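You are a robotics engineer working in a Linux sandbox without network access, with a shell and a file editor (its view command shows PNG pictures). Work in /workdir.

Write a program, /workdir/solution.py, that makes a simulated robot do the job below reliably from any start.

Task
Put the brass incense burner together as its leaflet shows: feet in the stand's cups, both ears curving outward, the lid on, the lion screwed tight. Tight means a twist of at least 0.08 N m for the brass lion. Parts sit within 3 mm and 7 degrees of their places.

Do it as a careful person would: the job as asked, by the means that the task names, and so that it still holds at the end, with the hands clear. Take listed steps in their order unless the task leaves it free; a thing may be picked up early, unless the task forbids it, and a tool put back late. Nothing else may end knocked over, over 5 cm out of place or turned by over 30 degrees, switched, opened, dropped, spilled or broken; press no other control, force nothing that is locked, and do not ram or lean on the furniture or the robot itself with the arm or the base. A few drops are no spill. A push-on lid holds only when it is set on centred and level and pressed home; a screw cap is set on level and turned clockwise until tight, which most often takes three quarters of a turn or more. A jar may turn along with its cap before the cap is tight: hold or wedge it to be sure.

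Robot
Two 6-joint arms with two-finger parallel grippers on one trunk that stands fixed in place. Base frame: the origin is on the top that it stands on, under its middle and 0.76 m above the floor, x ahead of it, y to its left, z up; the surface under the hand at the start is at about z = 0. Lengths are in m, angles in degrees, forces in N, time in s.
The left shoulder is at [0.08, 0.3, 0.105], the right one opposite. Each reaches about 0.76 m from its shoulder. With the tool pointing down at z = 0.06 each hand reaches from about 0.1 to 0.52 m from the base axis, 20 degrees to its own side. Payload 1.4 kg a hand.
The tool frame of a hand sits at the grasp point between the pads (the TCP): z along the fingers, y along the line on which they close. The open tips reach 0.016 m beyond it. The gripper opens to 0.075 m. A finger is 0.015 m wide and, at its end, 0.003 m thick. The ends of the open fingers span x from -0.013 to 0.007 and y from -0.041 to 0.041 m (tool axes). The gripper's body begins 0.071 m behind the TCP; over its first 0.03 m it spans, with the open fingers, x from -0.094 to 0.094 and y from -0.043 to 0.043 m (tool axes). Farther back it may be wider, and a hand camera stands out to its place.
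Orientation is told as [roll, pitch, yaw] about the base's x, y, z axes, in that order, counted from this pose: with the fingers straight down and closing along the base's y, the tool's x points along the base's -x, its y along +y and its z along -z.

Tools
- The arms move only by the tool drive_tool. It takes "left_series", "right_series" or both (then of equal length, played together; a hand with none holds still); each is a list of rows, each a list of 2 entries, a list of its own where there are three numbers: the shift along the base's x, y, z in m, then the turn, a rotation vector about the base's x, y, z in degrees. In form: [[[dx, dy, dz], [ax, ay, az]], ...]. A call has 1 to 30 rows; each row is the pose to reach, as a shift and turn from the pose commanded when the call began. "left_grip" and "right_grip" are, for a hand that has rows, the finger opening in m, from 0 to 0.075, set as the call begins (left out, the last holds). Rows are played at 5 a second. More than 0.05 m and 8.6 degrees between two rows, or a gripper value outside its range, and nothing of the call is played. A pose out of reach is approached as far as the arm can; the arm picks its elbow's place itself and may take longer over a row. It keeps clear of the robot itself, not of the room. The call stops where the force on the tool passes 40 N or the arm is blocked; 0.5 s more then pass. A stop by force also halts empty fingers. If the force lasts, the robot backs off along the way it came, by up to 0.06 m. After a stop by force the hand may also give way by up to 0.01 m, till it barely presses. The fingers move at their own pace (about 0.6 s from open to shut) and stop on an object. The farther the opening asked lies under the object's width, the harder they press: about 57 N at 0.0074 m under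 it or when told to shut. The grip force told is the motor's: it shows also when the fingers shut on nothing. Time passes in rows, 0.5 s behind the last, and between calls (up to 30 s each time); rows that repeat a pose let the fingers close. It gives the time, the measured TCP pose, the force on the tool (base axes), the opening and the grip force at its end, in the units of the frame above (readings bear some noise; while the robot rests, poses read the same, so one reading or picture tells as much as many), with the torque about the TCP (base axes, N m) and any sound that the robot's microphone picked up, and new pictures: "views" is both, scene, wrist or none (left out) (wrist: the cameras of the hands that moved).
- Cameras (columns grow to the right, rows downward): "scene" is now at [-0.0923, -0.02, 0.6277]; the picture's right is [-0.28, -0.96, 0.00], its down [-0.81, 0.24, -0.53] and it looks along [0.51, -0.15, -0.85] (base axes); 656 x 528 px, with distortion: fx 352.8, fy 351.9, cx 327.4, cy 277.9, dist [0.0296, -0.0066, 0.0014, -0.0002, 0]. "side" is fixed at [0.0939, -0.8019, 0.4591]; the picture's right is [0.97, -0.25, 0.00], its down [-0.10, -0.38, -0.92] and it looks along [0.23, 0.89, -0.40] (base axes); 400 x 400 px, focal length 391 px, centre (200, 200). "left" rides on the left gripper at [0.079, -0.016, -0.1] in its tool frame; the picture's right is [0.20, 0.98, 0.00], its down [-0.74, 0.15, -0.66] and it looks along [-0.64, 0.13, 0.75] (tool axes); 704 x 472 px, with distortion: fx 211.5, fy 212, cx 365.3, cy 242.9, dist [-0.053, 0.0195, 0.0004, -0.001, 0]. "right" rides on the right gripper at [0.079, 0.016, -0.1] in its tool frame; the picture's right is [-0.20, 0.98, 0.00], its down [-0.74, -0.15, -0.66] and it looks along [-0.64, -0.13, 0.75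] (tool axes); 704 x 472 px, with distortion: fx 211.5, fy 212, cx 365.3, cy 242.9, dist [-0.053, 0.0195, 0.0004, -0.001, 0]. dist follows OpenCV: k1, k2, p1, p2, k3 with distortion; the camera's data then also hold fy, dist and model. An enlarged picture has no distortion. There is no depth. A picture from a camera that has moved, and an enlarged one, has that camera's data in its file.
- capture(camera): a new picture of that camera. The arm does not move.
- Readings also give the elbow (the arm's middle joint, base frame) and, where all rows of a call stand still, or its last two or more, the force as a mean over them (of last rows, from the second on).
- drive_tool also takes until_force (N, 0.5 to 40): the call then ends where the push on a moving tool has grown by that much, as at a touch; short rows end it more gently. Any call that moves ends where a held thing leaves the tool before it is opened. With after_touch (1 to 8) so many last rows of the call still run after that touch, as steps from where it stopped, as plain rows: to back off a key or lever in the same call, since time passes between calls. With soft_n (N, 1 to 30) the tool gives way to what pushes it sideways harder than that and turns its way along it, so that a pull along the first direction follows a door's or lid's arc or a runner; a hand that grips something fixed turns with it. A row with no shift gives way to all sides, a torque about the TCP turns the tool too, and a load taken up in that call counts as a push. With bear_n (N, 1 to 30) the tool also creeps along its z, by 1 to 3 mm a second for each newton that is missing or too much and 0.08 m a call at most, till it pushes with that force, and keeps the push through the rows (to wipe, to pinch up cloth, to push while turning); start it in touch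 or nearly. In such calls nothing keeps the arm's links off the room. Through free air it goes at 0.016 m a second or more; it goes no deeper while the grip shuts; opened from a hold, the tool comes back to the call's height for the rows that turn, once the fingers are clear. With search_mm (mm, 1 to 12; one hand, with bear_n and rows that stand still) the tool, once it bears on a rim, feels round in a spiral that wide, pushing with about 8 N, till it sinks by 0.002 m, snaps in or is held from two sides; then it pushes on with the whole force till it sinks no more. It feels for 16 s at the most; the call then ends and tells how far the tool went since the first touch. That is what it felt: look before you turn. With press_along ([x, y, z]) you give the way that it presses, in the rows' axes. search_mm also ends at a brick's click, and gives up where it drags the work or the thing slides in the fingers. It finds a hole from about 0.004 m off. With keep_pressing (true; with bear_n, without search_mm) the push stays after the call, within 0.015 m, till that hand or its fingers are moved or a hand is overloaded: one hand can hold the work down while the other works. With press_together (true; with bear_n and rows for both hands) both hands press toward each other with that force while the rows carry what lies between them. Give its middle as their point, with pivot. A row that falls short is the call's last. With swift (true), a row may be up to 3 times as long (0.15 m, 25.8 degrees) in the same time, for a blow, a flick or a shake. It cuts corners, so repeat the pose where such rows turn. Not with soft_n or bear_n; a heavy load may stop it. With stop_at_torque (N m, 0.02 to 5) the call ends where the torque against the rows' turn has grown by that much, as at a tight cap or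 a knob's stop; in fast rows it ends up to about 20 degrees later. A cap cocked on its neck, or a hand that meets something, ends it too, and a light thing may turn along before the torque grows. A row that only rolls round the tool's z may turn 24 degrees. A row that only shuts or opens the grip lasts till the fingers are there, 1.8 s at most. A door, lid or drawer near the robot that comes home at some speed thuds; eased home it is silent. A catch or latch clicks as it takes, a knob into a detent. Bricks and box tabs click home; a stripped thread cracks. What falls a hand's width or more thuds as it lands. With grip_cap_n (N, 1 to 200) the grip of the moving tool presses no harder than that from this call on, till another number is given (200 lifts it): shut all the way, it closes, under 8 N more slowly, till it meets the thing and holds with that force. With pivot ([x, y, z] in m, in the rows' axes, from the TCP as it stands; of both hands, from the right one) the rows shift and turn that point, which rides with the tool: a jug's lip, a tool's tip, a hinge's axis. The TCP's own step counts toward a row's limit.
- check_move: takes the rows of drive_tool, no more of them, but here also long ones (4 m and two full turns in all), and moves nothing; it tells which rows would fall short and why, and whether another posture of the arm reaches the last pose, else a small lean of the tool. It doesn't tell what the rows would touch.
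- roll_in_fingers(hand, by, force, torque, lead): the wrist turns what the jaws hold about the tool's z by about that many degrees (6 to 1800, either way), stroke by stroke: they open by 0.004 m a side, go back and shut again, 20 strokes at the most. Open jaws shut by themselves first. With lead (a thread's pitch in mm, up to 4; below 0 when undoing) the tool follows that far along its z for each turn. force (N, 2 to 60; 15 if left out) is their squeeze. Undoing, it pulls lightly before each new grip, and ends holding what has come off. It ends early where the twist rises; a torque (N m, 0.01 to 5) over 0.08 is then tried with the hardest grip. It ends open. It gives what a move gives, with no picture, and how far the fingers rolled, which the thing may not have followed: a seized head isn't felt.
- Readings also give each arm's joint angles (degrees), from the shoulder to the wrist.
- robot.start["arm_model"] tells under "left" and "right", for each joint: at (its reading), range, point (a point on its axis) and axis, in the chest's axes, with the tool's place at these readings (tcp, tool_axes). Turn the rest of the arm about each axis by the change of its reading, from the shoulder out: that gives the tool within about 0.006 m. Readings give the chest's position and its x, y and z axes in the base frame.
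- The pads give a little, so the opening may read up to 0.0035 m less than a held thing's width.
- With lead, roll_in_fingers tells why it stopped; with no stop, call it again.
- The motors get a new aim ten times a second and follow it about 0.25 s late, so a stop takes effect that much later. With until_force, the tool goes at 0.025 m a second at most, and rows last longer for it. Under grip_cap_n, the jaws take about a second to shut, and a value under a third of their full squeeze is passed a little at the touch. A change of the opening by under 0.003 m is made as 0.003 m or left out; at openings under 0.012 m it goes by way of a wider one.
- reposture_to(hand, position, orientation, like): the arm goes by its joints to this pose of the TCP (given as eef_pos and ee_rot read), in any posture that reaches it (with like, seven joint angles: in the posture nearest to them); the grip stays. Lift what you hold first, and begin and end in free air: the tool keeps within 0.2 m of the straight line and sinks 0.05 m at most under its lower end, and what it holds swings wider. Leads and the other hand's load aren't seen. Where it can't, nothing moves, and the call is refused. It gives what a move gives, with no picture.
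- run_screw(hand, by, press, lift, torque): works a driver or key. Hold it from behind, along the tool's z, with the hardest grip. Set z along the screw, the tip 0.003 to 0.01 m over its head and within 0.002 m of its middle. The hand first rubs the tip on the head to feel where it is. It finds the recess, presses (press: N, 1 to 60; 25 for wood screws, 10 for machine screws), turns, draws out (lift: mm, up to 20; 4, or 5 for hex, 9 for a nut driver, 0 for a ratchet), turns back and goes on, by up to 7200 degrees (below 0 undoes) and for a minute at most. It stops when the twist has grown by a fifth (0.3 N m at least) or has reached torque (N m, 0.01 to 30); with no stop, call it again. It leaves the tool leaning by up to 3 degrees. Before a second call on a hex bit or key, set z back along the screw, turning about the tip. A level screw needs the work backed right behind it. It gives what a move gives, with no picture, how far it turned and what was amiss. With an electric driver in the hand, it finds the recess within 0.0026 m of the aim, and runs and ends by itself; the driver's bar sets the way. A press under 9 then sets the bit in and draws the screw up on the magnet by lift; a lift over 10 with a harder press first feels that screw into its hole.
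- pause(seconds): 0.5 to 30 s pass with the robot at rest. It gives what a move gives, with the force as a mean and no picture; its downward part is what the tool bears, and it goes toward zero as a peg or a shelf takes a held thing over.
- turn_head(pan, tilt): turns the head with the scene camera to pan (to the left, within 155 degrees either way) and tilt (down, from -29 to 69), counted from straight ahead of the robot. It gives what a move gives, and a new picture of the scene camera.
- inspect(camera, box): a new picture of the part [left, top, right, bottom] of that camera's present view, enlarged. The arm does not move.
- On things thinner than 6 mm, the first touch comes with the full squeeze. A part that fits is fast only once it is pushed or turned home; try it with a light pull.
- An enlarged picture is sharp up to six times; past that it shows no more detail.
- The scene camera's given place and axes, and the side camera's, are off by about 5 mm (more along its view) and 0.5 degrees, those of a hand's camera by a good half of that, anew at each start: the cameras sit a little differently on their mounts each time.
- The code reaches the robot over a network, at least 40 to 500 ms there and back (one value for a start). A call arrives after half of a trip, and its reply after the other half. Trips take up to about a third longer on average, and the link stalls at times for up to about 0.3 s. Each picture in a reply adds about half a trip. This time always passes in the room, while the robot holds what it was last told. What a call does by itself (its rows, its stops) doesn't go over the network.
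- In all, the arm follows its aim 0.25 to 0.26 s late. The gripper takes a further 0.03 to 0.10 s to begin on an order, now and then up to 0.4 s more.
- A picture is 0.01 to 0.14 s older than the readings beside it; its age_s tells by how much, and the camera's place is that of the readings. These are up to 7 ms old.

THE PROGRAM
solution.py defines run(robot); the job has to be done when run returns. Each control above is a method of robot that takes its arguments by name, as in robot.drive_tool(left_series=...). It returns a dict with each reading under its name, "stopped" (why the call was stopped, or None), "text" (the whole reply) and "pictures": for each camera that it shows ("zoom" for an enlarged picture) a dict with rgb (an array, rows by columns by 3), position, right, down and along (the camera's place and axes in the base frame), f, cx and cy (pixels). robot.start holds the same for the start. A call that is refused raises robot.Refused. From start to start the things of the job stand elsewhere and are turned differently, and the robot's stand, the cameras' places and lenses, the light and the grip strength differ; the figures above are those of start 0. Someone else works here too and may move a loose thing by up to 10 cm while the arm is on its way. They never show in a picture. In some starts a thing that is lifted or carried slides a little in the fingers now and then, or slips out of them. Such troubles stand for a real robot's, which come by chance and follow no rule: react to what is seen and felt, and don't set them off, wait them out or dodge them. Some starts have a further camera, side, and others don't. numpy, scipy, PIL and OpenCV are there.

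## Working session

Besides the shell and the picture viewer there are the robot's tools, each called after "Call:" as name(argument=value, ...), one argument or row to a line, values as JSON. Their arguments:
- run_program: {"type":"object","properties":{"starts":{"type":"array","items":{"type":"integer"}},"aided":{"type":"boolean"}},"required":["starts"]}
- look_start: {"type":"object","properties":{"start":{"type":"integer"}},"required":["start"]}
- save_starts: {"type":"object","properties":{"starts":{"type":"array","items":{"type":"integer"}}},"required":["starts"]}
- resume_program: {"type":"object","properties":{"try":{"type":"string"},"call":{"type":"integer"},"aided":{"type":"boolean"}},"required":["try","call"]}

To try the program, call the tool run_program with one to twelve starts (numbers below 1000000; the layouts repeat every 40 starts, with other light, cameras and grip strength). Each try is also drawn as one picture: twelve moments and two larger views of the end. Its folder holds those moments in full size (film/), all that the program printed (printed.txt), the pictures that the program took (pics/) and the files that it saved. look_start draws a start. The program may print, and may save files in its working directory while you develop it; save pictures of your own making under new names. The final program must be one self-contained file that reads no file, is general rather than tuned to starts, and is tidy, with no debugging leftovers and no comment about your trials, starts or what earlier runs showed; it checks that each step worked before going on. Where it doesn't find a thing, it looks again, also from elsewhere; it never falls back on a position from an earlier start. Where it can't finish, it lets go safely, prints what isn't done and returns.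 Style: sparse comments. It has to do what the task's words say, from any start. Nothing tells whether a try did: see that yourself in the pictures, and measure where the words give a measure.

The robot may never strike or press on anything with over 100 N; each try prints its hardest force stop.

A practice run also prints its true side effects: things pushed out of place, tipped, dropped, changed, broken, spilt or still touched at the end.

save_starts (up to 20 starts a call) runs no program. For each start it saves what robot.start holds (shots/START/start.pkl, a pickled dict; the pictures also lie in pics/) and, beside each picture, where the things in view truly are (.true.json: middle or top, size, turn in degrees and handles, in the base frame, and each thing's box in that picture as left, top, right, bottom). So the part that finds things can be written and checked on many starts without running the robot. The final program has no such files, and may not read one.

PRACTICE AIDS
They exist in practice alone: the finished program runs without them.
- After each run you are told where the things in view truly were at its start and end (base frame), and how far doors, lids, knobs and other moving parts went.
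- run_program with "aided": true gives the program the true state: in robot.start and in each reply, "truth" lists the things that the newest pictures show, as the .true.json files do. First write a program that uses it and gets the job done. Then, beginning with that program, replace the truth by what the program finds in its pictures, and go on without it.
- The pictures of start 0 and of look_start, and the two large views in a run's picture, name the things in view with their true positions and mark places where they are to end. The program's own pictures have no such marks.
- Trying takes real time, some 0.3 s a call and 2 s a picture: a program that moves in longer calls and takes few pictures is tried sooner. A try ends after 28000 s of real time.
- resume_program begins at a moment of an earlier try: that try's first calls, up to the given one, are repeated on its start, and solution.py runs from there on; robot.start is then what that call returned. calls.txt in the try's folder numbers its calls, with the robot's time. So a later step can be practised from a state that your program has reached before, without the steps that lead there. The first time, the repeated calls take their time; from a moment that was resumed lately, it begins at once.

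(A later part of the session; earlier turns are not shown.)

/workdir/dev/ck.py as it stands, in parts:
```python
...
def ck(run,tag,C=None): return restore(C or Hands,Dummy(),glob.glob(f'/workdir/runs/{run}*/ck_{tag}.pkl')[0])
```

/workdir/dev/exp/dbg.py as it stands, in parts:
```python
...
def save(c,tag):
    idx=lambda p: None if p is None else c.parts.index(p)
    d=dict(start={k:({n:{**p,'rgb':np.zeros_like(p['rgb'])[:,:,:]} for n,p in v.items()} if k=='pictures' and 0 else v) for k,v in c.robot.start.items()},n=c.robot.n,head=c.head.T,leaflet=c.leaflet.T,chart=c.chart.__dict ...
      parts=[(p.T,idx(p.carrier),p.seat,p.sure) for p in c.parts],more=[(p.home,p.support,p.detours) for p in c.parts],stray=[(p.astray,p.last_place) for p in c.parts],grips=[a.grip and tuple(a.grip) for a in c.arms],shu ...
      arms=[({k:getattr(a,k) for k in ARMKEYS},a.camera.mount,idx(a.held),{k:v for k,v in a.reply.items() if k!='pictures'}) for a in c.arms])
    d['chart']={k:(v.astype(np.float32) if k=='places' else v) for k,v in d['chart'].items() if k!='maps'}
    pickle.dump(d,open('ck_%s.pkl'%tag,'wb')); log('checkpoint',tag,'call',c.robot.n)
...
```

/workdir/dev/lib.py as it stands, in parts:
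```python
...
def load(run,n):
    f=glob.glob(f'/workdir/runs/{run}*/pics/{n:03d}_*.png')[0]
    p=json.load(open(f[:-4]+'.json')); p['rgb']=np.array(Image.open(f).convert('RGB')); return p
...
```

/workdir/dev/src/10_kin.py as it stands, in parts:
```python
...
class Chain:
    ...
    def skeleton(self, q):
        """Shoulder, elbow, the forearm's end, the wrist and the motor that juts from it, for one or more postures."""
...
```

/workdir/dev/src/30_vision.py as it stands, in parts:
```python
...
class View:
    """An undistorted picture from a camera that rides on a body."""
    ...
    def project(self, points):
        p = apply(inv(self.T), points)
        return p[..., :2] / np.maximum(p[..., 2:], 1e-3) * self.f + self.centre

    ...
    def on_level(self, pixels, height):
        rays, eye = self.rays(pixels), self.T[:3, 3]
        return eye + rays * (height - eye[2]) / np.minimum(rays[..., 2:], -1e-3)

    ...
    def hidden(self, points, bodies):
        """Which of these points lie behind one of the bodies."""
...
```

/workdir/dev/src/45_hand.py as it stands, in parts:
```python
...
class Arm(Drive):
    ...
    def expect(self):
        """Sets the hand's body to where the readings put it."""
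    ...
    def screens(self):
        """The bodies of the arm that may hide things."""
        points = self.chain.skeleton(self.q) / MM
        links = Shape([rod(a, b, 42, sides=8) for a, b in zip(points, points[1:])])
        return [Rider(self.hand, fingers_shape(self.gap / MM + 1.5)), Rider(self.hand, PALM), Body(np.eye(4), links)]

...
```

```bash
cd /workdir/dev; cat src/60_plan.py; cat exp/dbg.py exp/full.py; cat jl.py mont.py summ.py
```

```text
# ---------------------------------------------------------------- choosing grips

# A grip's fields hold one grip or a whole stack of them.
Grip = collections.namedtuple("Grip", "hand width opening cost")
# A move ends on a seat, or in the other hand with the grip taken, or else on the table.
Move = collections.namedtuple("Move", "cost arm grip target seat taken", defaults=(None, None))
NO_WAY = np.inf, 0, 0, 0
# How far the fingers may point up a part's own axis: as a rule, and at the most.
STEEPNESS = {"bowl": (-0.6, 0.45), "lid": (-0.4, 0.8), "lion": (0.2, 0.6), "ear": (0.8, 0.8)}


def pinches(kind):
    """Where a part can be pinched: spot, closing axis, width, opening, how far up the pads it goes, cost."""
    if kind == "ear":
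        flats = ((0, 9, 0), (1.1, 25, 7.4), (5.1, 40, 23.5), (13.2, 52.5, 42))
        return ([((18, 0, 58), EY, 30, 50, 7, 0), ((20.5, 0, 56.8), EY, 30, 50, 10.5, 0.6), ((0, 0, 9), EY, 18, 40, 9, 1)]
                + [((x, 0, z), rot(EY * lean * DEG) @ EX, 11, 36, 10, 1) for x, z, lean in flats])
    rings = {"bowl": [(98.5, 58, 75, 7, 0)], "lid": [(38, 21.6, 44, 8.5, 0), (7.5, 68, 75, 10, 4)],
             "lion": [(9.5, 23, 56, 10, 0.8), (4, 23, 56, 7.5, 0), (4, 23, 36, 10, 1.5)]}
    found = [((0, 0, height), rot(EZ * turn * DEG) @ EX, *rest)
             for height, *rest in rings[kind] for turn in range(0, 180, 12)]
    if kind == "lion":
        found += [((0, -5, 23.5), (0, -0.02, 1), 47, 64, 9, 2), ((0, 0, 31), EY, 41, 58, 9, 7), ((0, -6, 35.5), EX, 24, 40, 8, 3)]
    return found


@functools.cache
def grips_of(kind):
    """The poses, in a part's frame, at which the fingers shut on it at a pinch and nowhere else."""
    cloud, found = thinned(SHAPES[kind].cloud, SHAPES[kind].radius / 18), []
    for spot, axis, width, opening, depth, cost in pinches(kind):
        for y, tilt in itertools.product((unit(axis), -unit(axis)), range(-180, 180, 8)):
            z = rot(y * tilt * DEG) @ unit(y * y[2] - EZ)
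            usual, steepest = STEEPNESS[kind]
            if z[2] > steepest:
                continue
            axes = np.c_[np.cross(y, z), y, z]
            hand = pose((spot - axes @ [1, 0, depth]) * MM, axes)
            x, side, deep = apply(inv(hand), cloud).T / MM
            far, inner, _ = finger_section(deep)
            jut = np.where((deep < 16) & (x < 6.3) & (x > far), np.abs(side) - inner - width / 2, 0).max()
            if jut < {"ear": 3 if width == 11 else 1.3, "lion": 1.9}.get(kind, 1.3) and deep.min() > -50:
                odd = 5 * (z[2] > usual) + 3 * (kind == "bowl" and axes[2, 0] > 0.25)
                found.append((hand, width * MM, opening * MM, cost + odd + max(jut - 1.3, 0)))
    return Grip(*map(np.array, zip(*found)))


def some(grips, index):
    return Grip(*(field[index] for field in grips))


def nearest_grip(kind, hand):
    hands = grips_of(kind).hand
    return int(np.argmin(np.linalg.norm(apply(hands, PAD + 0.02 * np.eye(3)) - apply(hand, PAD + 0.02 * np.eye(3)),
                                        axis=2).sum(1)))


def crowding(spare):
    return (np.maximum(0.012 - spare, 0) / 0.005) ** 2


class Stage:
    """Poses of a part, and what it costs each arm to take it up or set it down there with each grip."""

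    def __init__(self, arms, part, grips, poses, bodies, costs=0, lift=0.5):
        self.arms, self.part, self.grips, self.bodies, self.lift = arms, part, grips, bodies, lift
        self.poses, self.checked = np.array(poses), np.zeros(len(poses), bool)
        self.costs = np.full((len(arms), len(poses), len(grips.hand)), np.inf)
        self.spare = np.full(self.costs.shape, 0.015)
        k, n = np.nonzero(self.poses[:, 2, :3] @ grips.hand[:, :3, 2].T < 0.2)
        hands = self.poses[k] @ grips.hand[n]
        ways = [hands, backed(hands, APPROACH, lift), shifted(hands, HOVER * EZ)][:3 if lift else 2]
        for a, arm in enumerate(arms):
            self.costs[a, k, n] = np.max([arm.strain(arm.rough_joints(T)) for T in ways], 0)
        self.costs += np.reshape(costs, (-1, 1))

    def narrow(self, index, spare):
        spare = np.minimum(self.spare[index], spare)
        self.costs[index] += np.where(spare > 0.002, crowding(spare) - crowding(self.spare[index]), np.inf)
        self.spare[index] = spare

    def check(self, k):
        """Adds the cost of coming near things at one pose; that of the table and the part holds for all like it."""
        self.checked[k] = True
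        itself = [Body(self.poses[k], self.part.shape)]
        alike = np.flatnonzero(np.abs(self.poses[:, 2] - self.poses[k, 2]).max(1) < 1e-4)
        for a, arm in enumerate(self.arms):
            n = np.flatnonzero(np.isfinite(self.costs[a, k]))
            hands, openings = self.poses[k] @ self.grips.hand[n], self.grips.opening[n]
            here, anywhere = np.full((2, len(n)), 0.015)
            for back, up in ((0, 0), (0.015, 0), (0.035, 0), (APPROACH, 0), (0, HOVER if self.lift else 0)):
                live = np.minimum(here, anywhere) > 0.002
                T = shifted(backed(hands[live], back, self.lift), up * EZ)
                centres = arm.bulk(np.nan_to_num(arm.chain.ik(T)), T, openings[live])
                here[live] = np.minimum(here[live], distance(self.bodies, centres, arm.radii, 0.02) - 0.1 * (back + up))
                if not up:
                    heights = centres[..., 2] - arm.radii + 0.01 * (arm.radii < 0.003) * (centres[..., 2] > 0.003)
                    anywhere[live] = np.min([anywhere[live], heights.min(1),
                                             4 * distance(itself, centres, arm.radii, 0.004)], 0)
            self.narrow((a, k, n), here)
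            self.narrow((a, alike[:, None], n), anywhere)


def cheapest(stages):
    """The cheapest way through these stages: its cost, and its first leg's arm, grip and end pose by number."""
    grips = stages[0].grips
    for checks_left in range(100, -1, -1):
        costs = [np.where(stage.checked[:, None] | (checks_left > 0), stage.costs, np.inf) for stage in stages]
        ahead, choices = np.zeros(len(stages[-1].poses)), []
        for here, there in reversed(list(zip(costs, costs[1:]))):
            arrive = there + ahead[:, None]
            total = np.hstack(here + arrive.min(1)[:, None] + grips.cost)
            ahead = total.min(1)
            choices.insert(0, (total.argmin(1), arrive.argmin(1)))
        visits, holds = [int(ahead.argmin())], []
        if np.isinf(ahead[visits[0]]):
            break
        for hold, onward in choices:
            holds.append(divmod(hold[visits[-1]], len(grips.hand)))
            visits.append(int(onward[holds[-1]]))
        unchecked = [(stage, k) for stage, k in zip(stages, visits) if not stage.checked[k]]
        if not unchecked:
            return ahead[visits[0]], *holds[0], visits[1]
        Stage.check(*min(unchecked, key=lambda visit: len(visit[0].poses)))
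    return NO_WAY


# ---- development only
import pickle, time, os
from PIL import Image
np.set_printoptions(precision=1,suppress=True,linewidth=200)
U=np.r_[[MM]*3,[DEG]*3]; LOGF=open('log.txt','w'); COUNT=[0]; CELL=[None]
def log(*a):
    t=max(x.reply['t'] for x in CELL[0].arms) if CELL[0] else 0
    print('%4.0f'%t,*a,file=LOGF,flush=True)
def overlay(view,bodies,blockers):
    im=view.rgb.copy()
    for b in bodies:
        P,a,o,_=view.contour(b,list(bodies)+[x for x in blockers if x not in bodies],250)
        for (u,v),oo in zip(view.project(P).round().astype(int),o): im[v,u:u+2]=(0,255,255) if oo else (255,0,255)
    return im
_fit=fit; LAST={}
def fit(views,bodies,free,blockers=(),*a,**k):
    r=_fit(views,bodies,free,blockers,*a,**k); LAST.update(views=views,bodies=bodies,blockers=blockers,r=r,ims=None)
    if LAST.get('on'): LAST['ims']=[overlay(v,bodies,blockers) for v in views]; LAST['n']=LAST.get('n',0)+1
    return r
_look=Table.look
def look(self,arm,subjects,*a,**k):
    CELL[0]=self; LAST.update(on=True,n=0); COUNT[0]+=1; S0=(subjects or [arm.held])[0]; T0=S0.T; h0=arm.hold; ok='FAIL'; t0=time.process_time()
    try:
        r=_look(self,arm,subjects,*a,**k); ok='ok'; return r
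    finally:
        LAST['on']=False; vs=LAST['views']
        log(' look',COUNT[0],arm.side[0],ok,'x%d'%LAST['n'],' '.join('%s:%s'%(b.kind,'/'.join('%.2f'%LAST['r'].get((v,b),-1) for v in vs)) for b in LAST['bodies']),'hand',offset(arm.hand.T,arm.hand.expected)/U,'subj',(offset(S0.T,T0)/U)[[0,1,2,5]],*(['hold',offset(arm.hold,h0)/U] if arm.held else []),'%.1fs'%(time.process_time()-t0))
        ims=LAST['ims']; ims[0]=ims[0][::-1,::-1]; M=np.zeros((max(i.shape[0] for i in ims),sum(i.shape[1] for i in ims),3),np.uint8); x=0
        for i in ims: M[:i.shape[0],x:x+i.shape[1]]=i; x+=i.shape[1]
        Image.fromarray(M).save('L%03d.jpg'%COUNT[0],quality=88)
Table.look=look
_over=Table.overview
def overview(self):
    CELL[0]=self; t0=time.process_time(); _over(self)
    log('overview %.1fs'%(time.process_time()-t0),*['%s%s %s d%s'%(p.kind,'' if p.sure else '?',p.middle/MM,np.round(-p.T[2,:3]*10)) for p in self.placed()])
Table.overview=overview

def true_of(reply,name): return [t for t in reply.get('truth',[]) if name in t['name']]
class Counted:
    def __init__(s,robot,n=0,start=None): s.r,s.n,s.start,s.Refused,s.last=robot,n,start or robot.start,robot.Refused,None
    def __getattr__(s,k):
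        f=getattr(s.r,k)
        def call(**kw):
            s.n+=1; s.last=r=f(**kw)
            for line in str(r.get('text','')).splitlines():
                if line.strip() and k not in ('inspect','capture') and not line.startswith(('left_','right_','t:','chest ','head pan','left joints allow','right joints allow','stopped in','truth','{','[',' ')): log('   NOTE',k,line[:130])
            if r.get('stopped'): log('   STOPPED',r['stopped'])
            return r
        return call
ARMKEYS=('errors','unknown','last_seen','sag','band','aim','q','gap','hold','calibrated','misses','weight','weight_at','opening')
def save(c,tag):
    idx=lambda p: None if p is None else c.parts.index(p)
    d=dict(start={k:({n:{**p,'rgb':np.zeros_like(p['rgb'])[:,:,:]} for n,p in v.items()} if k=='pictures' and 0 else v) for k,v in c.robot.start.items()},n=c.robot.n,head=c.head.T,leaflet=c.leaflet.T,chart=c.chart.__dict__,
      parts=[(p.T,idx(p.carrier),p.seat,p.sure) for p in c.parts],more=[(p.home,p.support,p.detours) for p in c.parts],stray=[(p.astray,p.last_place) for p in c.parts],grips=[a.grip and tuple(a.grip) for a in c.arms],shunned=[c.shunned[p] for p in c.pieces],tight=c.tight,
      arms=[({k:getattr(a,k) for k in ARMKEYS},a.camera.mount,idx(a.held),{k:v for k,v in a.reply.items() if k!='pictures'}) for a in c.arms])
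    d['chart']={k:(v.astype(np.float32) if k=='places' else v) for k,v in d['chart'].items() if k!='maps'}
    pickle.dump(d,open('ck_%s.pkl'%tag,'wb')); log('checkpoint',tag,'call',c.robot.n)
def restore(C,robot,path):
    d=pickle.load(open(path,'rb')); rs=Drive.resync; Drive.resync=lambda s:None
    c=C(Counted(robot,d['n'],d['start'])); Drive.resync=rs; CELL[0]=c
    c.head.T=d['head']; c.leaflet=Body(d['leaflet'],SHAPES['leaflet']); c.chart=Chart.__new__(Chart); c.chart.__dict__.update(d['chart'])
    for p,(T,i,seat,sure) in zip(c.parts,d['parts']):
        p.T,p.carrier,p.sure=T,None if i is None else c.parts[i],sure
        p.seat=seat if seat is None else next((s for s in SEATS[p.kind] if np.abs(s-seat).sum()<1e-9),seat)
    if 'more' in d:
        for p,m in zip(c.parts,d['more']): p.home,p.support,p.detours=m
        for a,g in zip(c.arms,d['grips']): a.grip=g and Grip(*g)
        for p,v in zip(c.pieces,d['shunned']):
            if v.shape==c.shunned[p].shape: c.shunned[p]=v
        for p,m in zip(c.parts,d.get('stray',[])): p.astray,p.last_place=m
        c.tight=d['tight']
    for a,(st,m,h,reply) in zip(c.arms,d['arms']):
        a.__dict__.update(st); a.camera.mount=m; a.held=None if h is None else c.parts[h]; a.reply=reply
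    return c
JLOG=open('joints.pkl','wb'); _play=Drive.play
def play(self,aims,*a,**k):
    q0=self.q
    try: _play(self,aims,*a,**k)
    finally:
        r=self.reply; pickle.dump(dict(side=self.side,t=r['t'],q0=q0,aims=aims[-6:],q=self.q,F=np.r_[r[self.side+'_ft_force'],r[self.side+'_torque']],held=getattr(self,'held',None) and self.held.kind,hold=getattr(self,'hold',None),J=self.chain.jacobian(self.q),T=self.chain.fk(self.q),sag=self.sag.copy(),band=self.band.copy()),JLOG); JLOG.flush()
Drive.play=play
def truth(c,names=('lion','lid','bowl','stand')):
    r=c.robot.capture(camera='scene'); T=r.get('truth') or []
    T=T['things'] if isinstance(T,dict) else T
    log('   truth',*['%s %s %s'%(n,np.array(t['centre'])*1000,(t['yaw'],t['tilt'])) for n in names for t in T if t['name'].endswith(n)])


import traceback
def tl(H): return '%.0f'%(np.sign(-H[2,0]+1e-9)*np.arccos(np.clip(-H[2,2],-1,1))/DEG)
def describe(m,P):
    s='%.1f %s w%.0f z%.0f t%s>%s'%(m.cost,m.arm.side[0],m.grip.width/MM,apply(m.grip.hand,PAD)[2]/MM,tl(P@m.grip.hand),tl(m.target@m.grip.hand))
    return s+(' PASS@%s'%(m.target[:3,3]*100).round().astype(int) if m.taken else '' if m.seat is not None else ' DOWN %s'%(m.target[:2,3]*100).round())
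_tinit=Trouble.__init__
def tinit(self,*a):
    _tinit(self,*a); log('TROUBLE',*a,'@','<'.join(f.name for f in traceback.extract_stack()[-2:-7:-1]))
Trouble.__init__=tinit
def wrapm(C,name,pre=None,post=None):
    f=getattr(C,name)
    def g(self,*a,**k):
        if pre: pre(self,*a,**k)
        t0=time.process_time(); r=f(self,*a,**k)
        if post: post(self,r,time.process_time()-t0,*a,**k)
        return r
    setattr(C,name,g)
NCK=[0]
_glance=Table.glance
def glance(self,arm):
    global fit
    f0=fit; S=[]
    def f(views,bodies,*a,**k):
        r=f0(views,bodies,*a,**k); S.append('%s%s%.2f'%(next(n for n in SHAPES if SHAPES[n] is bodies[0].shape)[:3],'W' if views[0].body is arm.hand else 'S',max(r.values(),default=-1))); return r
    fit=f; t0=time.process_time()
    try: _glance(self,arm)
    finally: fit=f0; log('  glance',arm.side[0],*S,'%.1fs'%(time.process_time()-t0))
Table.glance=glance
def ckpt(self,*a,**k):
    NCK[0]+=1; save(self,'%02d'%NCK[0])
wrapm(Job,'advance',ckpt); wrapm(Job,'screw',ckpt)
wrapm(Job,'choose',None,lambda c,r,t,steps: log('MOVE',r[0].kind,describe(r[1],r[0].T) if r[1] else 'none - -','%.0fs'%t))
for nm in ('stand_up','shove','find_load','calibrate','hand_over','put_down','seat','withdraw','let_go','lose','draw_out','enter','leave'):
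    wrapm(Job,nm,lambda c,*a,nm=nm,**k: log(nm,*[x.side for x in a if isinstance(x,Arm)],*['%s t%.0f %.0f..%.0f'%(x.arm.side,x.tilt/DEG,x.low/DEG,x.high/DEG) for x in a if isinstance(x,Sweep)]))
wrapm(Job,'search',lambda c,w: w and log('search',*[p.kind for p in w]))
wrapm(Job,'grasp',None,lambda c,r,t,arm,part,grip,*a: log('  grasp',part.kind,'gap %.1f of %.1f'%(arm.gap/MM,grip.width/MM)))
wrapm(Job,'lower',None,lambda c,r,t,arm,carrier,seat,drift: log('  lower',r,offset(arm.held.T,carrier.T@seat)/U))
wrapm(Job,'align',None,lambda c,r,t,arm,carrier,seat,h: log('  align',offset(arm.held.T,shifted(carrier.T@seat,h*EZ))/U))
wrapm(Part,'sit',None,lambda p,r,t: (p.kind!='lion' or not r) and log('  sit',p.kind,r,offset(inv(p.carrier.T)@p.T,min(SEATS[p.kind],key=lambda s:np.abs(s-inv(p.carrier.T)@p.T).sum()))/U))
wrapm(Job,'stroke',None,lambda c,r,t,sw,angle,sq,push: log('  stroke %.0f push %d'%(angle/DEG,push)))
wrapm(Job,'watch_lion',None,lambda c,r,t,arm: log('  lion head %.0f yaw %.1f vents %.1f gap %.2f sup %.2f'%(c.heading/DEG,yaw_of(c.lion.T)/DEG,wrap(r,VENT_ANGLE)/DEG,c.lion.seat[2,3]/MM-KNOB_TOP,c.lion.support),'true',tyaw(c,'lion'),tyaw(c,'lid'),'%.1fs'%t))
def tyaw(c,n):
    T=c.robot.last.get('truth') or []
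    T=T['things'] if isinstance(T,dict) else T
    return next((t['yaw'] for t in T if t['name'].endswith(n)),None)
wrapm(Arm,'set_grip',None,lambda a,r,t,g,**k: g==0 and log('   shut',a.side,'%.1f'%(a.gap/MM),a.reply[a.side+'_grasp_force']))
wrapm(Job,'travel',None,lambda c,r,t,a,*x,**k: a.held and log('   carried gap %.1f'%(a.gap/MM)))
_run=run
def run(robot):
    global Job
    resume=globals().get('RESUME')
    if resume:
        J=Job; c=restore(J,robot,resume); NCK[0]=50; return again(c)
    R=Counted(robot)
    try: _run(R)
    except BaseException:
        log('CRASH',traceback.format_exc()); raise
    finally: log('END calls',R.n,'cpu %.0f'%time.process_time(),CELL[0] and CELL[0].undone())
def again(job):
    mishaps=(Trouble, job.robot.Refused)
    once=[1] if not globals().get('SURVEY') else []; sv=job.survey
    def survey():
        if once: once.pop()
        else: sv()
    job.survey=survey
    for attempt in range(globals().get('ATTEMPTS',20)):
        try:
            if attempt: job.withdraw()
            job.work(); break
        except mishaps as trouble: print("Trying again:", trouble)
    log('END calls',job.robot.n,job.undone())
import sys,pickle,numpy as np
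np.set_printoptions(precision=1,suppress=True,linewidth=220)
f=open('/workdir/runs/%s/joints.pkl'%sys.argv[1],'rb'); a,b=float(sys.argv[2]),float(sys.argv[3]); D=np.pi/180
while True:
    try: d=pickle.load(f)
    except EOFError: break
    if a<=d['t']<=b: print('%6.1f'%d['t'],d['side'][0],'q',d['q']/D,'aim-q',(d['aims'][-1]-d['q'])/D,'drive',(d['aims'][max(-2,-len(d['aims']))]-d['q'])/D,'p',d['T'][:3,3]*1000,'F',d['F'][:3])
import sys
from PIL import Image
d=sys.argv[1]; ns=[int(a) for a in sys.argv[2:]]
ims=[Image.open(f'/workdir/runs/{d}/L{n:03d}.jpg') for n in ns]
W=800; ims=[i.resize((W,int(i.height*W/i.width))) for i in ims]
H=max(i.height for i in ims); M=Image.new('RGB',(2*W,H*((len(ims)+1)//2)))
for k,i in enumerate(ims): M.paste(i,(k%2*W,k//2*H))
M.save('/tmp/m.png')
import sys,glob,re
for d in sorted(glob.glob('/workdir/runs/%s_start*'%sys.argv[1]),key=lambda s:(s.split('/')[-1][:3],int(s.split('start')[1]))):
    L=open(d+'/log.txt').read().splitlines(); out=[]
    print('==',d.split('/')[-1],L[-1][:90], 'strokes',sum('stroke' in l and 'TROUBLE' not in l for l in L),'enters',sum(' enter ' in l for l in L))
    print('   ',' '.join(l.split()[2][:4]+l.split()[3]+l.split()[4]+('P' if 'PASS' in l else 'D' if 'DOWN' in l else '') for l in L if ' MOVE ' in l))
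    for l in L:
        if 'TROUBLE' in l: print('   ',re.sub(r'<g\b|<play|look<look','',l).replace('; the commanded pose is now the measured one','')[:170])
        elif ('NOTE' in l and 'out of reach' not in l and 'inspect' not in l) or 'CRASH' in l or 'search' in l or 'lower False' in l or re.search(r'sit \w+ False',l): print('   ',l[:120])
        elif 'FAIL' in l: print('   ',l.split('hand')[0])
        elif ' look ' in l and 'hold' in l:
            v=[float(x) for x in re.findall(r'-?\d+\.\d*',l.split('hold')[1].split(']')[0])]
            if sum(x*x for x in v[:3])>3**2 or sum(x*x for x in v[3:])>7**2: print('   ',' '.join(l.split()[:6]),l.split('hand')[0].split()[-1],'hold',v)
```

```bash
cd /workdir/runs/043_start58; grep -n -B6 -A3 "has been moved" log.txt | cut -c1-200; ls pics | head -5; ls pics | wc -l; awk '{print}' calls.txt | grep -n -E " 18[5-9]\.[0-9]" | cut -c1-160 | head -20
```

```text
23- 129   lower True [ 0.6 -0.1  0.3  0.1  0.  -0.1]
24- 136  look 11 r ok x1 bowl:0.64/0.64 stand:0.65/0.74 hand [-0.6 -0.4  0.6 -0.1  0.1 -0.1] subj [ 0.  -0.1 -0.2 -0. ] 0.4s
25- 136   sit bowl True [-0.  -0.5  0.2  0.2  0.  -0.1]
26- 146 overview 0.5s stand [331.1 -31.5  17.2] d[ -0.  -0. -10.] bowl [331.8 -31.6  78.9] d[  0.  -0. -10.] lid [295.8 121.3  25. ] d[  0.   0. -10.] block [ 486.6 -117.6   13.9] d[ -0.  -0. -10.] ea
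27- 146 checkpoint 02 call 70
28- 146 MOVE ear 8.1 r w18 z9 t-12>94 PASS@[39 12 19] 2s
29: 159 TROUBLE the ear has been moved @ glance<glance<travel<g<approach
30- 159   glance r staW0.59 staS0.66 lidW0.80 earS0.06 0.3s
31- 159 withdraw
32- 171 overview 0.4s stand [331.1 -31.5  17.2] d[ -0.  -0. -10.] bowl [331.8 -31.6  78.9] d[  0.  -0. -10.] lid [295.8 121.3  25. ] d[  0.   0. -10.] block [ 486.6 -117.6   13.9] d[ -0.  -0. -10.] ea
33- 171 checkpoint 03 call 83
34- 171 MOVE ear 8.5 r w18 z9 t-12>94 PASS@[39 12 19] 3s
35- 185   glance r staS0.65 lidW0.75 earS0.30 earW0.67 earS0.80 lioW0.60 lioS0.73 0.5s
36- 188  look 12 r ok x1 ear:0.65/0.87 hand [ 2.8 -2.9  0.4 -0.8 -0.1 -0.2] subj [ 0.1 -0.  -0.  -0.2] 0.1s
37: 188 TROUBLE the block has been moved @ glance<glance<approach<pick<advance
38- 188   glance r bloS0.00 0.1s
39- 188 withdraw
40- 203 overview 0.4s stand [331.1 -31.5  17.2] d[ -0.  -0. -10.] bowl [331.9 -31.6  78.9] d[  0.  -0. -10.] lid [295.8 121.3  25. ] d[  0.   0. -10.] block [ 486.6 -117.6   13.9] d[ -0.  -0. -10.] ea
000_left.json
000_left.png
000_right.json
000_right.png
000_scene.json
478
85:85 185.0 s drive_tool
86:86 185.2 s inspect
87:87 185.4 s inspect
88:88 188.2 s drive_tool
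89:89 188.4 s inspect
90:90 188.7 s inspect
91:91 189.0 s inspect
92:92 189.3 s inspect
```

```bash
cd /workdir/runs/043_start58; ls pics | sed -n 95,140p | tr '\n' ' '; sed -n 70,95p calls.txt
```

```text
104_zoom.json 104_zoom.png 105_zoom.json 105_zoom.png 107_zoom.json 107_zoom.png 108_zoom.json 108_zoom.png 109_zoom.json 109_zoom.png 110_zoom.json 110_zoom.png 118_zoom.json 118_zoom.png 119_zoom.json 119_zoom.png 120_zoom.json 120_zoom.png 122_zoom.json 122_zoom.png 124_zoom.json 124_zoom.png 125_zoom.json 125_zoom.png 128_zoom.json 128_zoom.png 129_zoom.json 129_zoom.png 130_zoom.json 130_zoom.png 131_zoom.json 131_zoom.png 133_zoom.json 133_zoom.png 134_zoom.json 134_zoom.png 141_zoom.json 141_zoom.png 142_zoom.json 142_zoom.png 146_zoom.json 146_zoom.png 147_zoom.json 147_zoom.png 149_zoom.json 149_zoom.png 70 147.2 s inspect
71 157.8 s drive_tool
72 158.7 s drive_tool
73 158.9 s inspect
74 159.2 s inspect
75 161.0 s drive_tool
76 162.1 s drive_tool
77 163.5 s drive_tool
78 164.6 s drive_tool
79 171.4 s drive_tool
80 171.6 s inspect
81 171.8 s inspect
82 172.1 s inspect
83 172.4 s inspect
84 183.9 s drive_tool
85 185.0 s drive_tool
86 185.2 s inspect
87 185.4 s inspect
88 188.2 s drive_tool
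89 188.4 s inspect
90 188.7 s inspect
91 189.0 s inspect
92 189.3 s inspect
93 191.0 s drive_tool
94 192.1 s drive_tool
95 193.6 s drive_tool
```

```bash
cd /workdir/runs/043_start58; python3 -c "
from PIL import Image
import glob
ims=[Image.open(f'pics/{n:03d}_zoom.png').convert('RGB') for n in (73,74,89,90,91,92)]
W=520; ims=[i.resize((W,int(i.height*W/i.width))) for i in ims]
H=max(i.height for i in ims); M=Image.new('RGB',(3*W,H*2))
for k,i in enumerate(ims): M.paste(i,(k%3*W,k//3*H))
M.save('/tmp/m.png')"
```

```text
Traceback (most recent call last):
  File "<string>", line 4, in <module>
    ims=[Image.open(f'pics/{n:03d}_zoom.png').convert('RGB') for n in (73,74,89,90,91,92)]
         ~~~~~~~~~~^^^^^^^^^^^^^^^^^^^^^^^^^^
FileNotFoundError: [Errno 2] No such file or directory: 'pics/073_zoom.png'
```

View /tmp/m.png

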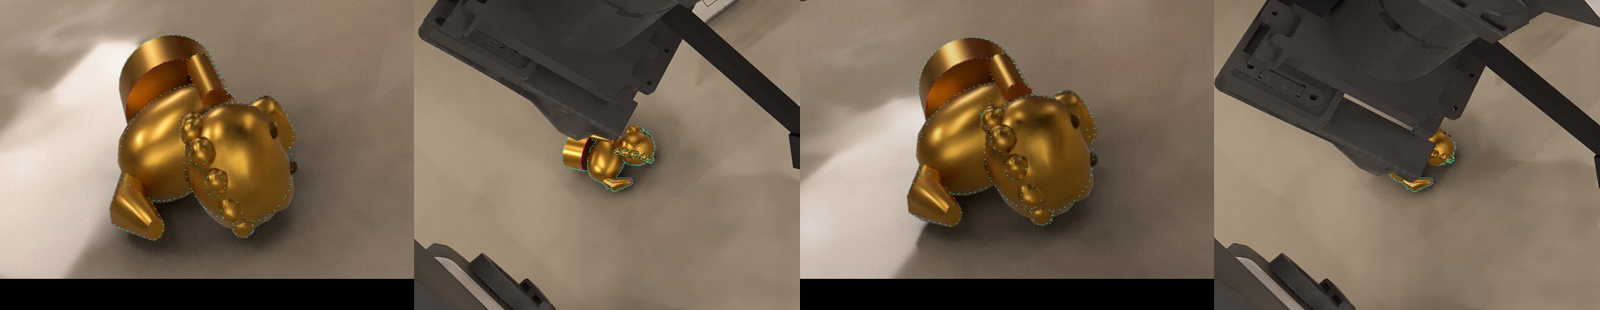

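```bash
cd /workdir/runs/043_start58; ls pics | grep png | grep -E '^0[6-9]' | tr '\n' ' '; python3 -c "
from PIL import Image
import glob
fs=sorted(glob.glob('pics/0[6-9]*_zoom.png')); print(fs)
"
```

```text
063_zoom.png 064_zoom.png 071_zoom.png 072_zoom.png 077_zoom.png 078_zoom.png 082_zoom.png 083_zoom.png 084_zoom.png 085_zoom.png 089_zoom.png 090_zoom.png 097_zoom.png 098_zoom.png 099_zoom.png ['pics/063_zoom.png', 'pics/064_zoom.png', 'pics/071_zoom.png', 'pics/072_zoom.png', 'pics/077_zoom.png', 'pics/078_zoom.png', 'pics/082_zoom.png', 'pics/083_zoom.png', 'pics/084_zoom.png', 'pics/085_zoom.png', 'pics/089_zoom.png', 'pics/090_zoom.png', 'pics/097_zoom.png', 'pics/098_zoom.png', 'pics/099_zoom.png']
```

```bash
cd /workdir/runs/043_start58; python3 -c "
from PIL import Image, ImageDraw
import glob,json
fs=sorted(glob.glob('pics/0[7-9]*_zoom.png'))+sorted(glob.glob('pics/10[0-5]_zoom.png'))
ims=[Image.open(f).convert('RGB') for f in fs][:16]
W=400; ims=[i.resize((W,int(i.height*W/i.width))) for i in ims]
H=max(i.height for i in ims); M=Image.new('RGB',(4*W,H*4))
for k,i in enumerate(ims):
    ImageDraw.Draw(i).text((3,3),fs[k][5:8],fill=(255,0,0)); M.paste(i,(k%4*W,k//4*H))
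M.save('/tmp/m.png')"
```

```text
(no output)
```

View /tmp/m.png

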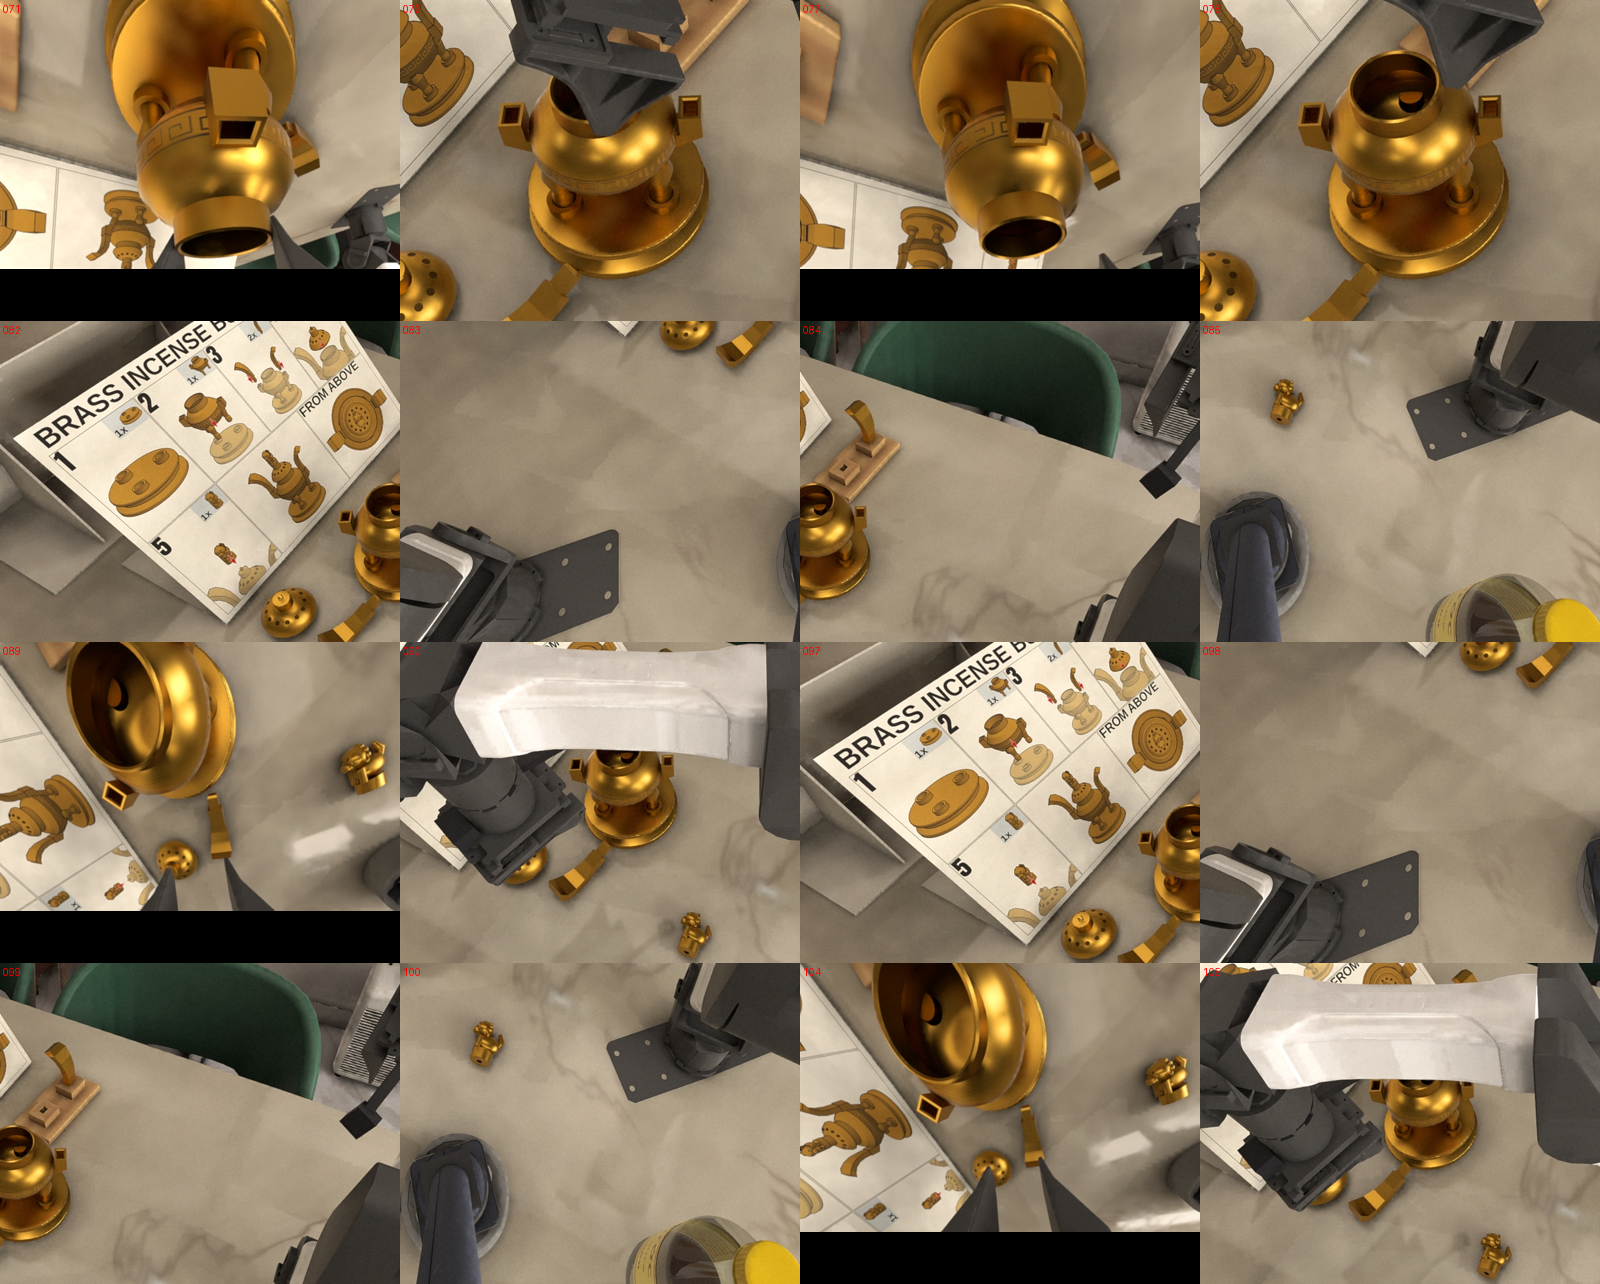

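```bash
cd /workdir/dev; cat src/10_kin.py | sed -n 1,76p; cat ck.py; cat /workdir/runs/043_start58/pics/090_zoom.json | head -c 600; python3 jl.py 043_start58 150 190
```

```text
# ---------------------------------------------------------------- kinematics

TOOL_DOWN = np.diag([-1.0, 1.0, -1.0])
JOINTS = [0, 1, 3, 4, 5, 6]


class Chain:
    """One arm: yaw, three parallel pitch joints, wrist swing and roll."""

    def __init__(self, model, chest):
        self.at = np.array(model["at"])[JOINTS] * DEG
        self.limits = np.array(model["range"])[JOINTS] * DEG
        self.points = np.array(model["point"])[JOINTS] + chest
        self.axes = unit(np.array(model["axis"])[JOINTS])
        axes = Rotation.from_matrix(np.array(model["tool_axes"]).T).as_matrix()
        self.tool = pose(np.array(model["tcp"]) + chest, axes)
        self.level = np.array([0, 0, 90, 0, 90, 0]) * DEG
        tool, p, a = self.frames(self.level)
        self.sign = np.sign([a[0, 2], a[1, 1], a[2, 1], a[3, 1], -a[4, 2], a[5, 0]])
        wrist = np.array([p[4, 0], p[0, 1], p[5, 2]])
        self.base, self.shoulder = p[0], p[1] - [p[0, 0], p[0, 1], 0]
        self.upper = complex(*(p[2] - p[1])[[2, 0]])
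        self.fore = complex(*(p[3] - p[2])[[2, 0]])
        self.neck = wrist[0] - p[3, 0]
        self.wrist = apply(inv(tool), wrist)

    def frames(self, q):
        T, points, axes = np.eye(4), [], []
        for point, axis, turn in zip(self.points, self.axes, q - self.at):
            points.append(apply(T, point))
            axes.append(T[:3, :3] @ axis)
            R = rot(axis * turn)
            T = T @ pose(point - R @ point, R)
        return T @ self.tool, np.array(points), np.array(axes)

    def fk(self, q):
        return self.frames(q)[0]

    def jacobian(self, q):
        tool, points, axes = self.frames(q)
        return np.vstack([np.cross(axes, tool[:3, 3] - points).T, axes.T])

    def ik(self, T):
        """Joint angles for one pose or a stack of poses; NaN where out of reach."""
        w = T[..., :3, :3] @ self.wrist + T[..., :3, 3]
        dx, dy = w[..., 0] - self.base[0], w[..., 1] - self.base[1]
        yaw = np.arctan2(dy, dx)
        c, s = np.cos(yaw)[..., None], np.sin(yaw)[..., None]
        ahead = c * T[..., 0, :3] + s * T[..., 1, :3]
        left = c * T[..., 1, :3] - s * T[..., 0, :3]
        swing = -np.arcsin(np.clip(left[..., 2], -1, 1))
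        pitch = np.arctan2(-T[..., 2, 2], ahead[..., 2])
        roll = np.arctan2(left[..., 0], left[..., 1])
        goal = (w[..., 2] + self.neck * np.sin(pitch) - self.shoulder[2]
                + 1j * (np.hypot(dx, dy) - self.neck * np.cos(pitch) - self.shoulder[0]))
        a, b = abs(self.upper), abs(self.fore)
        with np.errstate(invalid="ignore"):
            bend = np.arccos((np.abs(goal) ** 2 - a * a - b * b) / (2 * a * b))
        elbow = bend - np.angle(self.fore / self.upper)
        lift = np.angle(goal / (self.upper + self.fore * np.exp(1j * np.nan_to_num(elbow))))
        return self.level + self.sign * np.stack([yaw, lift, elbow, pitch - lift - elbow, swing, roll], -1)

    def skeleton(self, q):
        """Shoulder, elbow, the forearm's end, the wrist and the motor that juts from it, for one or more postures."""
        yaw, lift, elbow, pitch = np.moveaxis((q - self.level) * self.sign, -1, 0)[:4]
        links = [np.full_like(yaw, complex(*self.shoulder[[2, 0]]), complex), self.upper * np.exp(1j * lift),
                 self.fore * np.exp(1j * (lift + elbow)),
                 *(link * np.exp(1j * (lift + elbow + pitch)) for link in (1j * self.neck, 0.07))]
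        p, yaw = np.cumsum(np.stack(links, -1), -1), yaw[..., None]
        return np.stack([self.base[0] + p.imag * np.cos(yaw), self.base[1] + p.imag * np.sin(yaw), p.real], -1)

    def room(self, q):
        """Least distance of the joints from their ends."""
        return np.nan_to_num(np.minimum(q - self.limits[:, 0], self.limits[:, 1] - q).min(-1), nan=-9.0)
from lib import *
import os
os.chdir('/tmp')
for f in sorted(glob.glob('/workdir/dev/src/[4-8]*.py'))+['/workdir/dev/exp/dbg.py']: exec(compile(open(f).read(),f,'exec'))
def log(*a): print(*a)
class Dummy: Refused=Exception; start=None
def ck(run,tag,C=None): return restore(C or Hands,Dummy(),glob.glob(f'/workdir/runs/{run}*/ck_{tag}.pkl')[0])
{"position": [-0.084, -0.0248, 0.6395], "right": [-0.3109, -0.9504, 0.0], "down": [-0.7201, 0.2355, -0.6526], "along": [0.6203, -0.2029, -0.7577], "f": 871.7, "cx": 524.9, "cy": 126.0, "age_s": 0.099} 158.7 r q [ 71.9  29.3  58.9  83.2 101.2 -51.1] aim-q [-0.4  0.1 -0.1 -0.1 -0.4 -0.1] drive [ 0.1  0.8 -0.7  0.6  0.5 -0.7] p [246.5  59.  170.8] F [-1.  -1.7  0.7]
 161.0 l q [-50.1 -30.5 100.7  74.3  90.4  -0.1] aim-q [ 0.1 -0.1  0.1 -0.1  0.1  0.1] drive [ 0.1 -0.1  0.1 -0.1  0.1  0.1] p [187.5 454.  250.7] F [ 0.2 -0.2  0.5]
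 162.1 l q [-50.  -30.5 100.7  74.2  90.4  -0. ] aim-q [ 0.1 -0.1  0.1 -0.1  0.1  0.1] drive [ 0.1 -0.1  0.1 -0.1  0.1  0.1] p [187.6 454.  250.7] F [-0.1  0.5  0. ]
 163.5 r q [ 71.9  29.4  58.7  83.4 101.1 -51. ] aim-q [-0.2  0.   0.1 -0.2 -0.4 -0.1] drive [-0.2  0.   0.1 -0.2 -0.4 -0.1] p [246.6  59.  170.8] F [-0.8 -1.2 -0.9]
 164.6 r q [ 71.9  29.4  58.7  83.4 101.1 -51. ] aim-q [-0.2  0.   0.1 -0.2 -0.4 -0.1] drive [-0.2  0.   0.1 -0.2 -0.4 -0.1] p [246.6  59.  170.8] F [-0.1 -1.5 -1.3]
 171.4 r q [-49.8 -30.4 100.1  74.9  89.6   0.1] aim-q [-0.4  0.4  0.3 -0.2 -0.  -0.1] drive [-0.8 -0.2  0.9 -0.9 -1.   0.5] p [ 189.2 -451.2  252.6] F [-0.2  0.6 -0.4]
 185.0 r q [ 71.2  32.7  58.7  83.2 100.3 -51.4] aim-q [ 0.  -0.6  1.  -0.6  0.1 -0. ] drive [-0.4 -0.   1.8 -1.4 -0.8 -0.7] p [250.4  61.1 148.5] F [ 0.6 -0.9 -0.8]
 188.2 r q [ 70.7  39.5  61.7  81.5  98.7 -52.2] aim-q [-0.1  0.1 -0.1  0.3  0.1  0. ] drive [-0.5  0.6  0.8 -0.5 -0.7 -0.6] p [249.3  59.4  88.1] F [-1.  -1.9 -2.1]
```

```bash
cd /workdir/dev; export OMP_NUM_THREADS=1 OPENBLAS_NUM_THREADS=1; cat > t72.py <<'E'
from ck import *
import json
from PIL import Image
c=ck('043_start58','02',Job)
ims=[]
def ov(pic,q):
    d=json.load(open(f'/workdir/runs/043_start58/pics/{pic}_zoom.json')); d['rgb']=np.array(Image.open(f'/workdir/runs/043_start58/pics/{pic}_zoom.png').convert('RGB'))
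    v=View(d,c.head); arm=c.arms[1]; arm.q=np.radians(q); arm.expect()
    im=v.rgb.copy()
    u,w=np.meshgrid(np.arange(0,v.size[0],6),np.arange(0,v.size[1],6)); px=np.c_[u.ravel(),w.ravel()]
    h=v.hidden(v.on_level(px,0.0),c.screens())
    for x,y in px[h]: im[y:y+2,x:x+2]=(255,0,0)
    for p in v.project(arm.chain.skeleton(arm.q)): cv2.circle(im,(int(p[0]),int(p[1])),6,(0,255,0),2)
    ims.append(im)
    ch=arm.chain; print(ch.upper,ch.fore,ch.neck,ch.wrist,ch.shoulder)
ov('090',[71.9,29.3,58.9,83.2,101.2,-51.1]); ov('105',[71.2,32.7,58.7,83.2,100.3,-51.4])
Image.fromarray(np.hstack(ims)).save('/tmp/m.png')
E
python3 t72.py
```

```text
(0.26404337952388857-5.603939006409986e-05j) (0.06004611227840495+0.24502550955366553j) 0.07400187647047568 [-0.   0.  -0.2] [0.  0.  0.1]
(0.26404337952388857-5.603939006409986e-05j) (0.06004611227840495+0.24502550955366553j) 0.07400187647047568 [-0.   0.  -0.2] [0.  0.  0.1]
```

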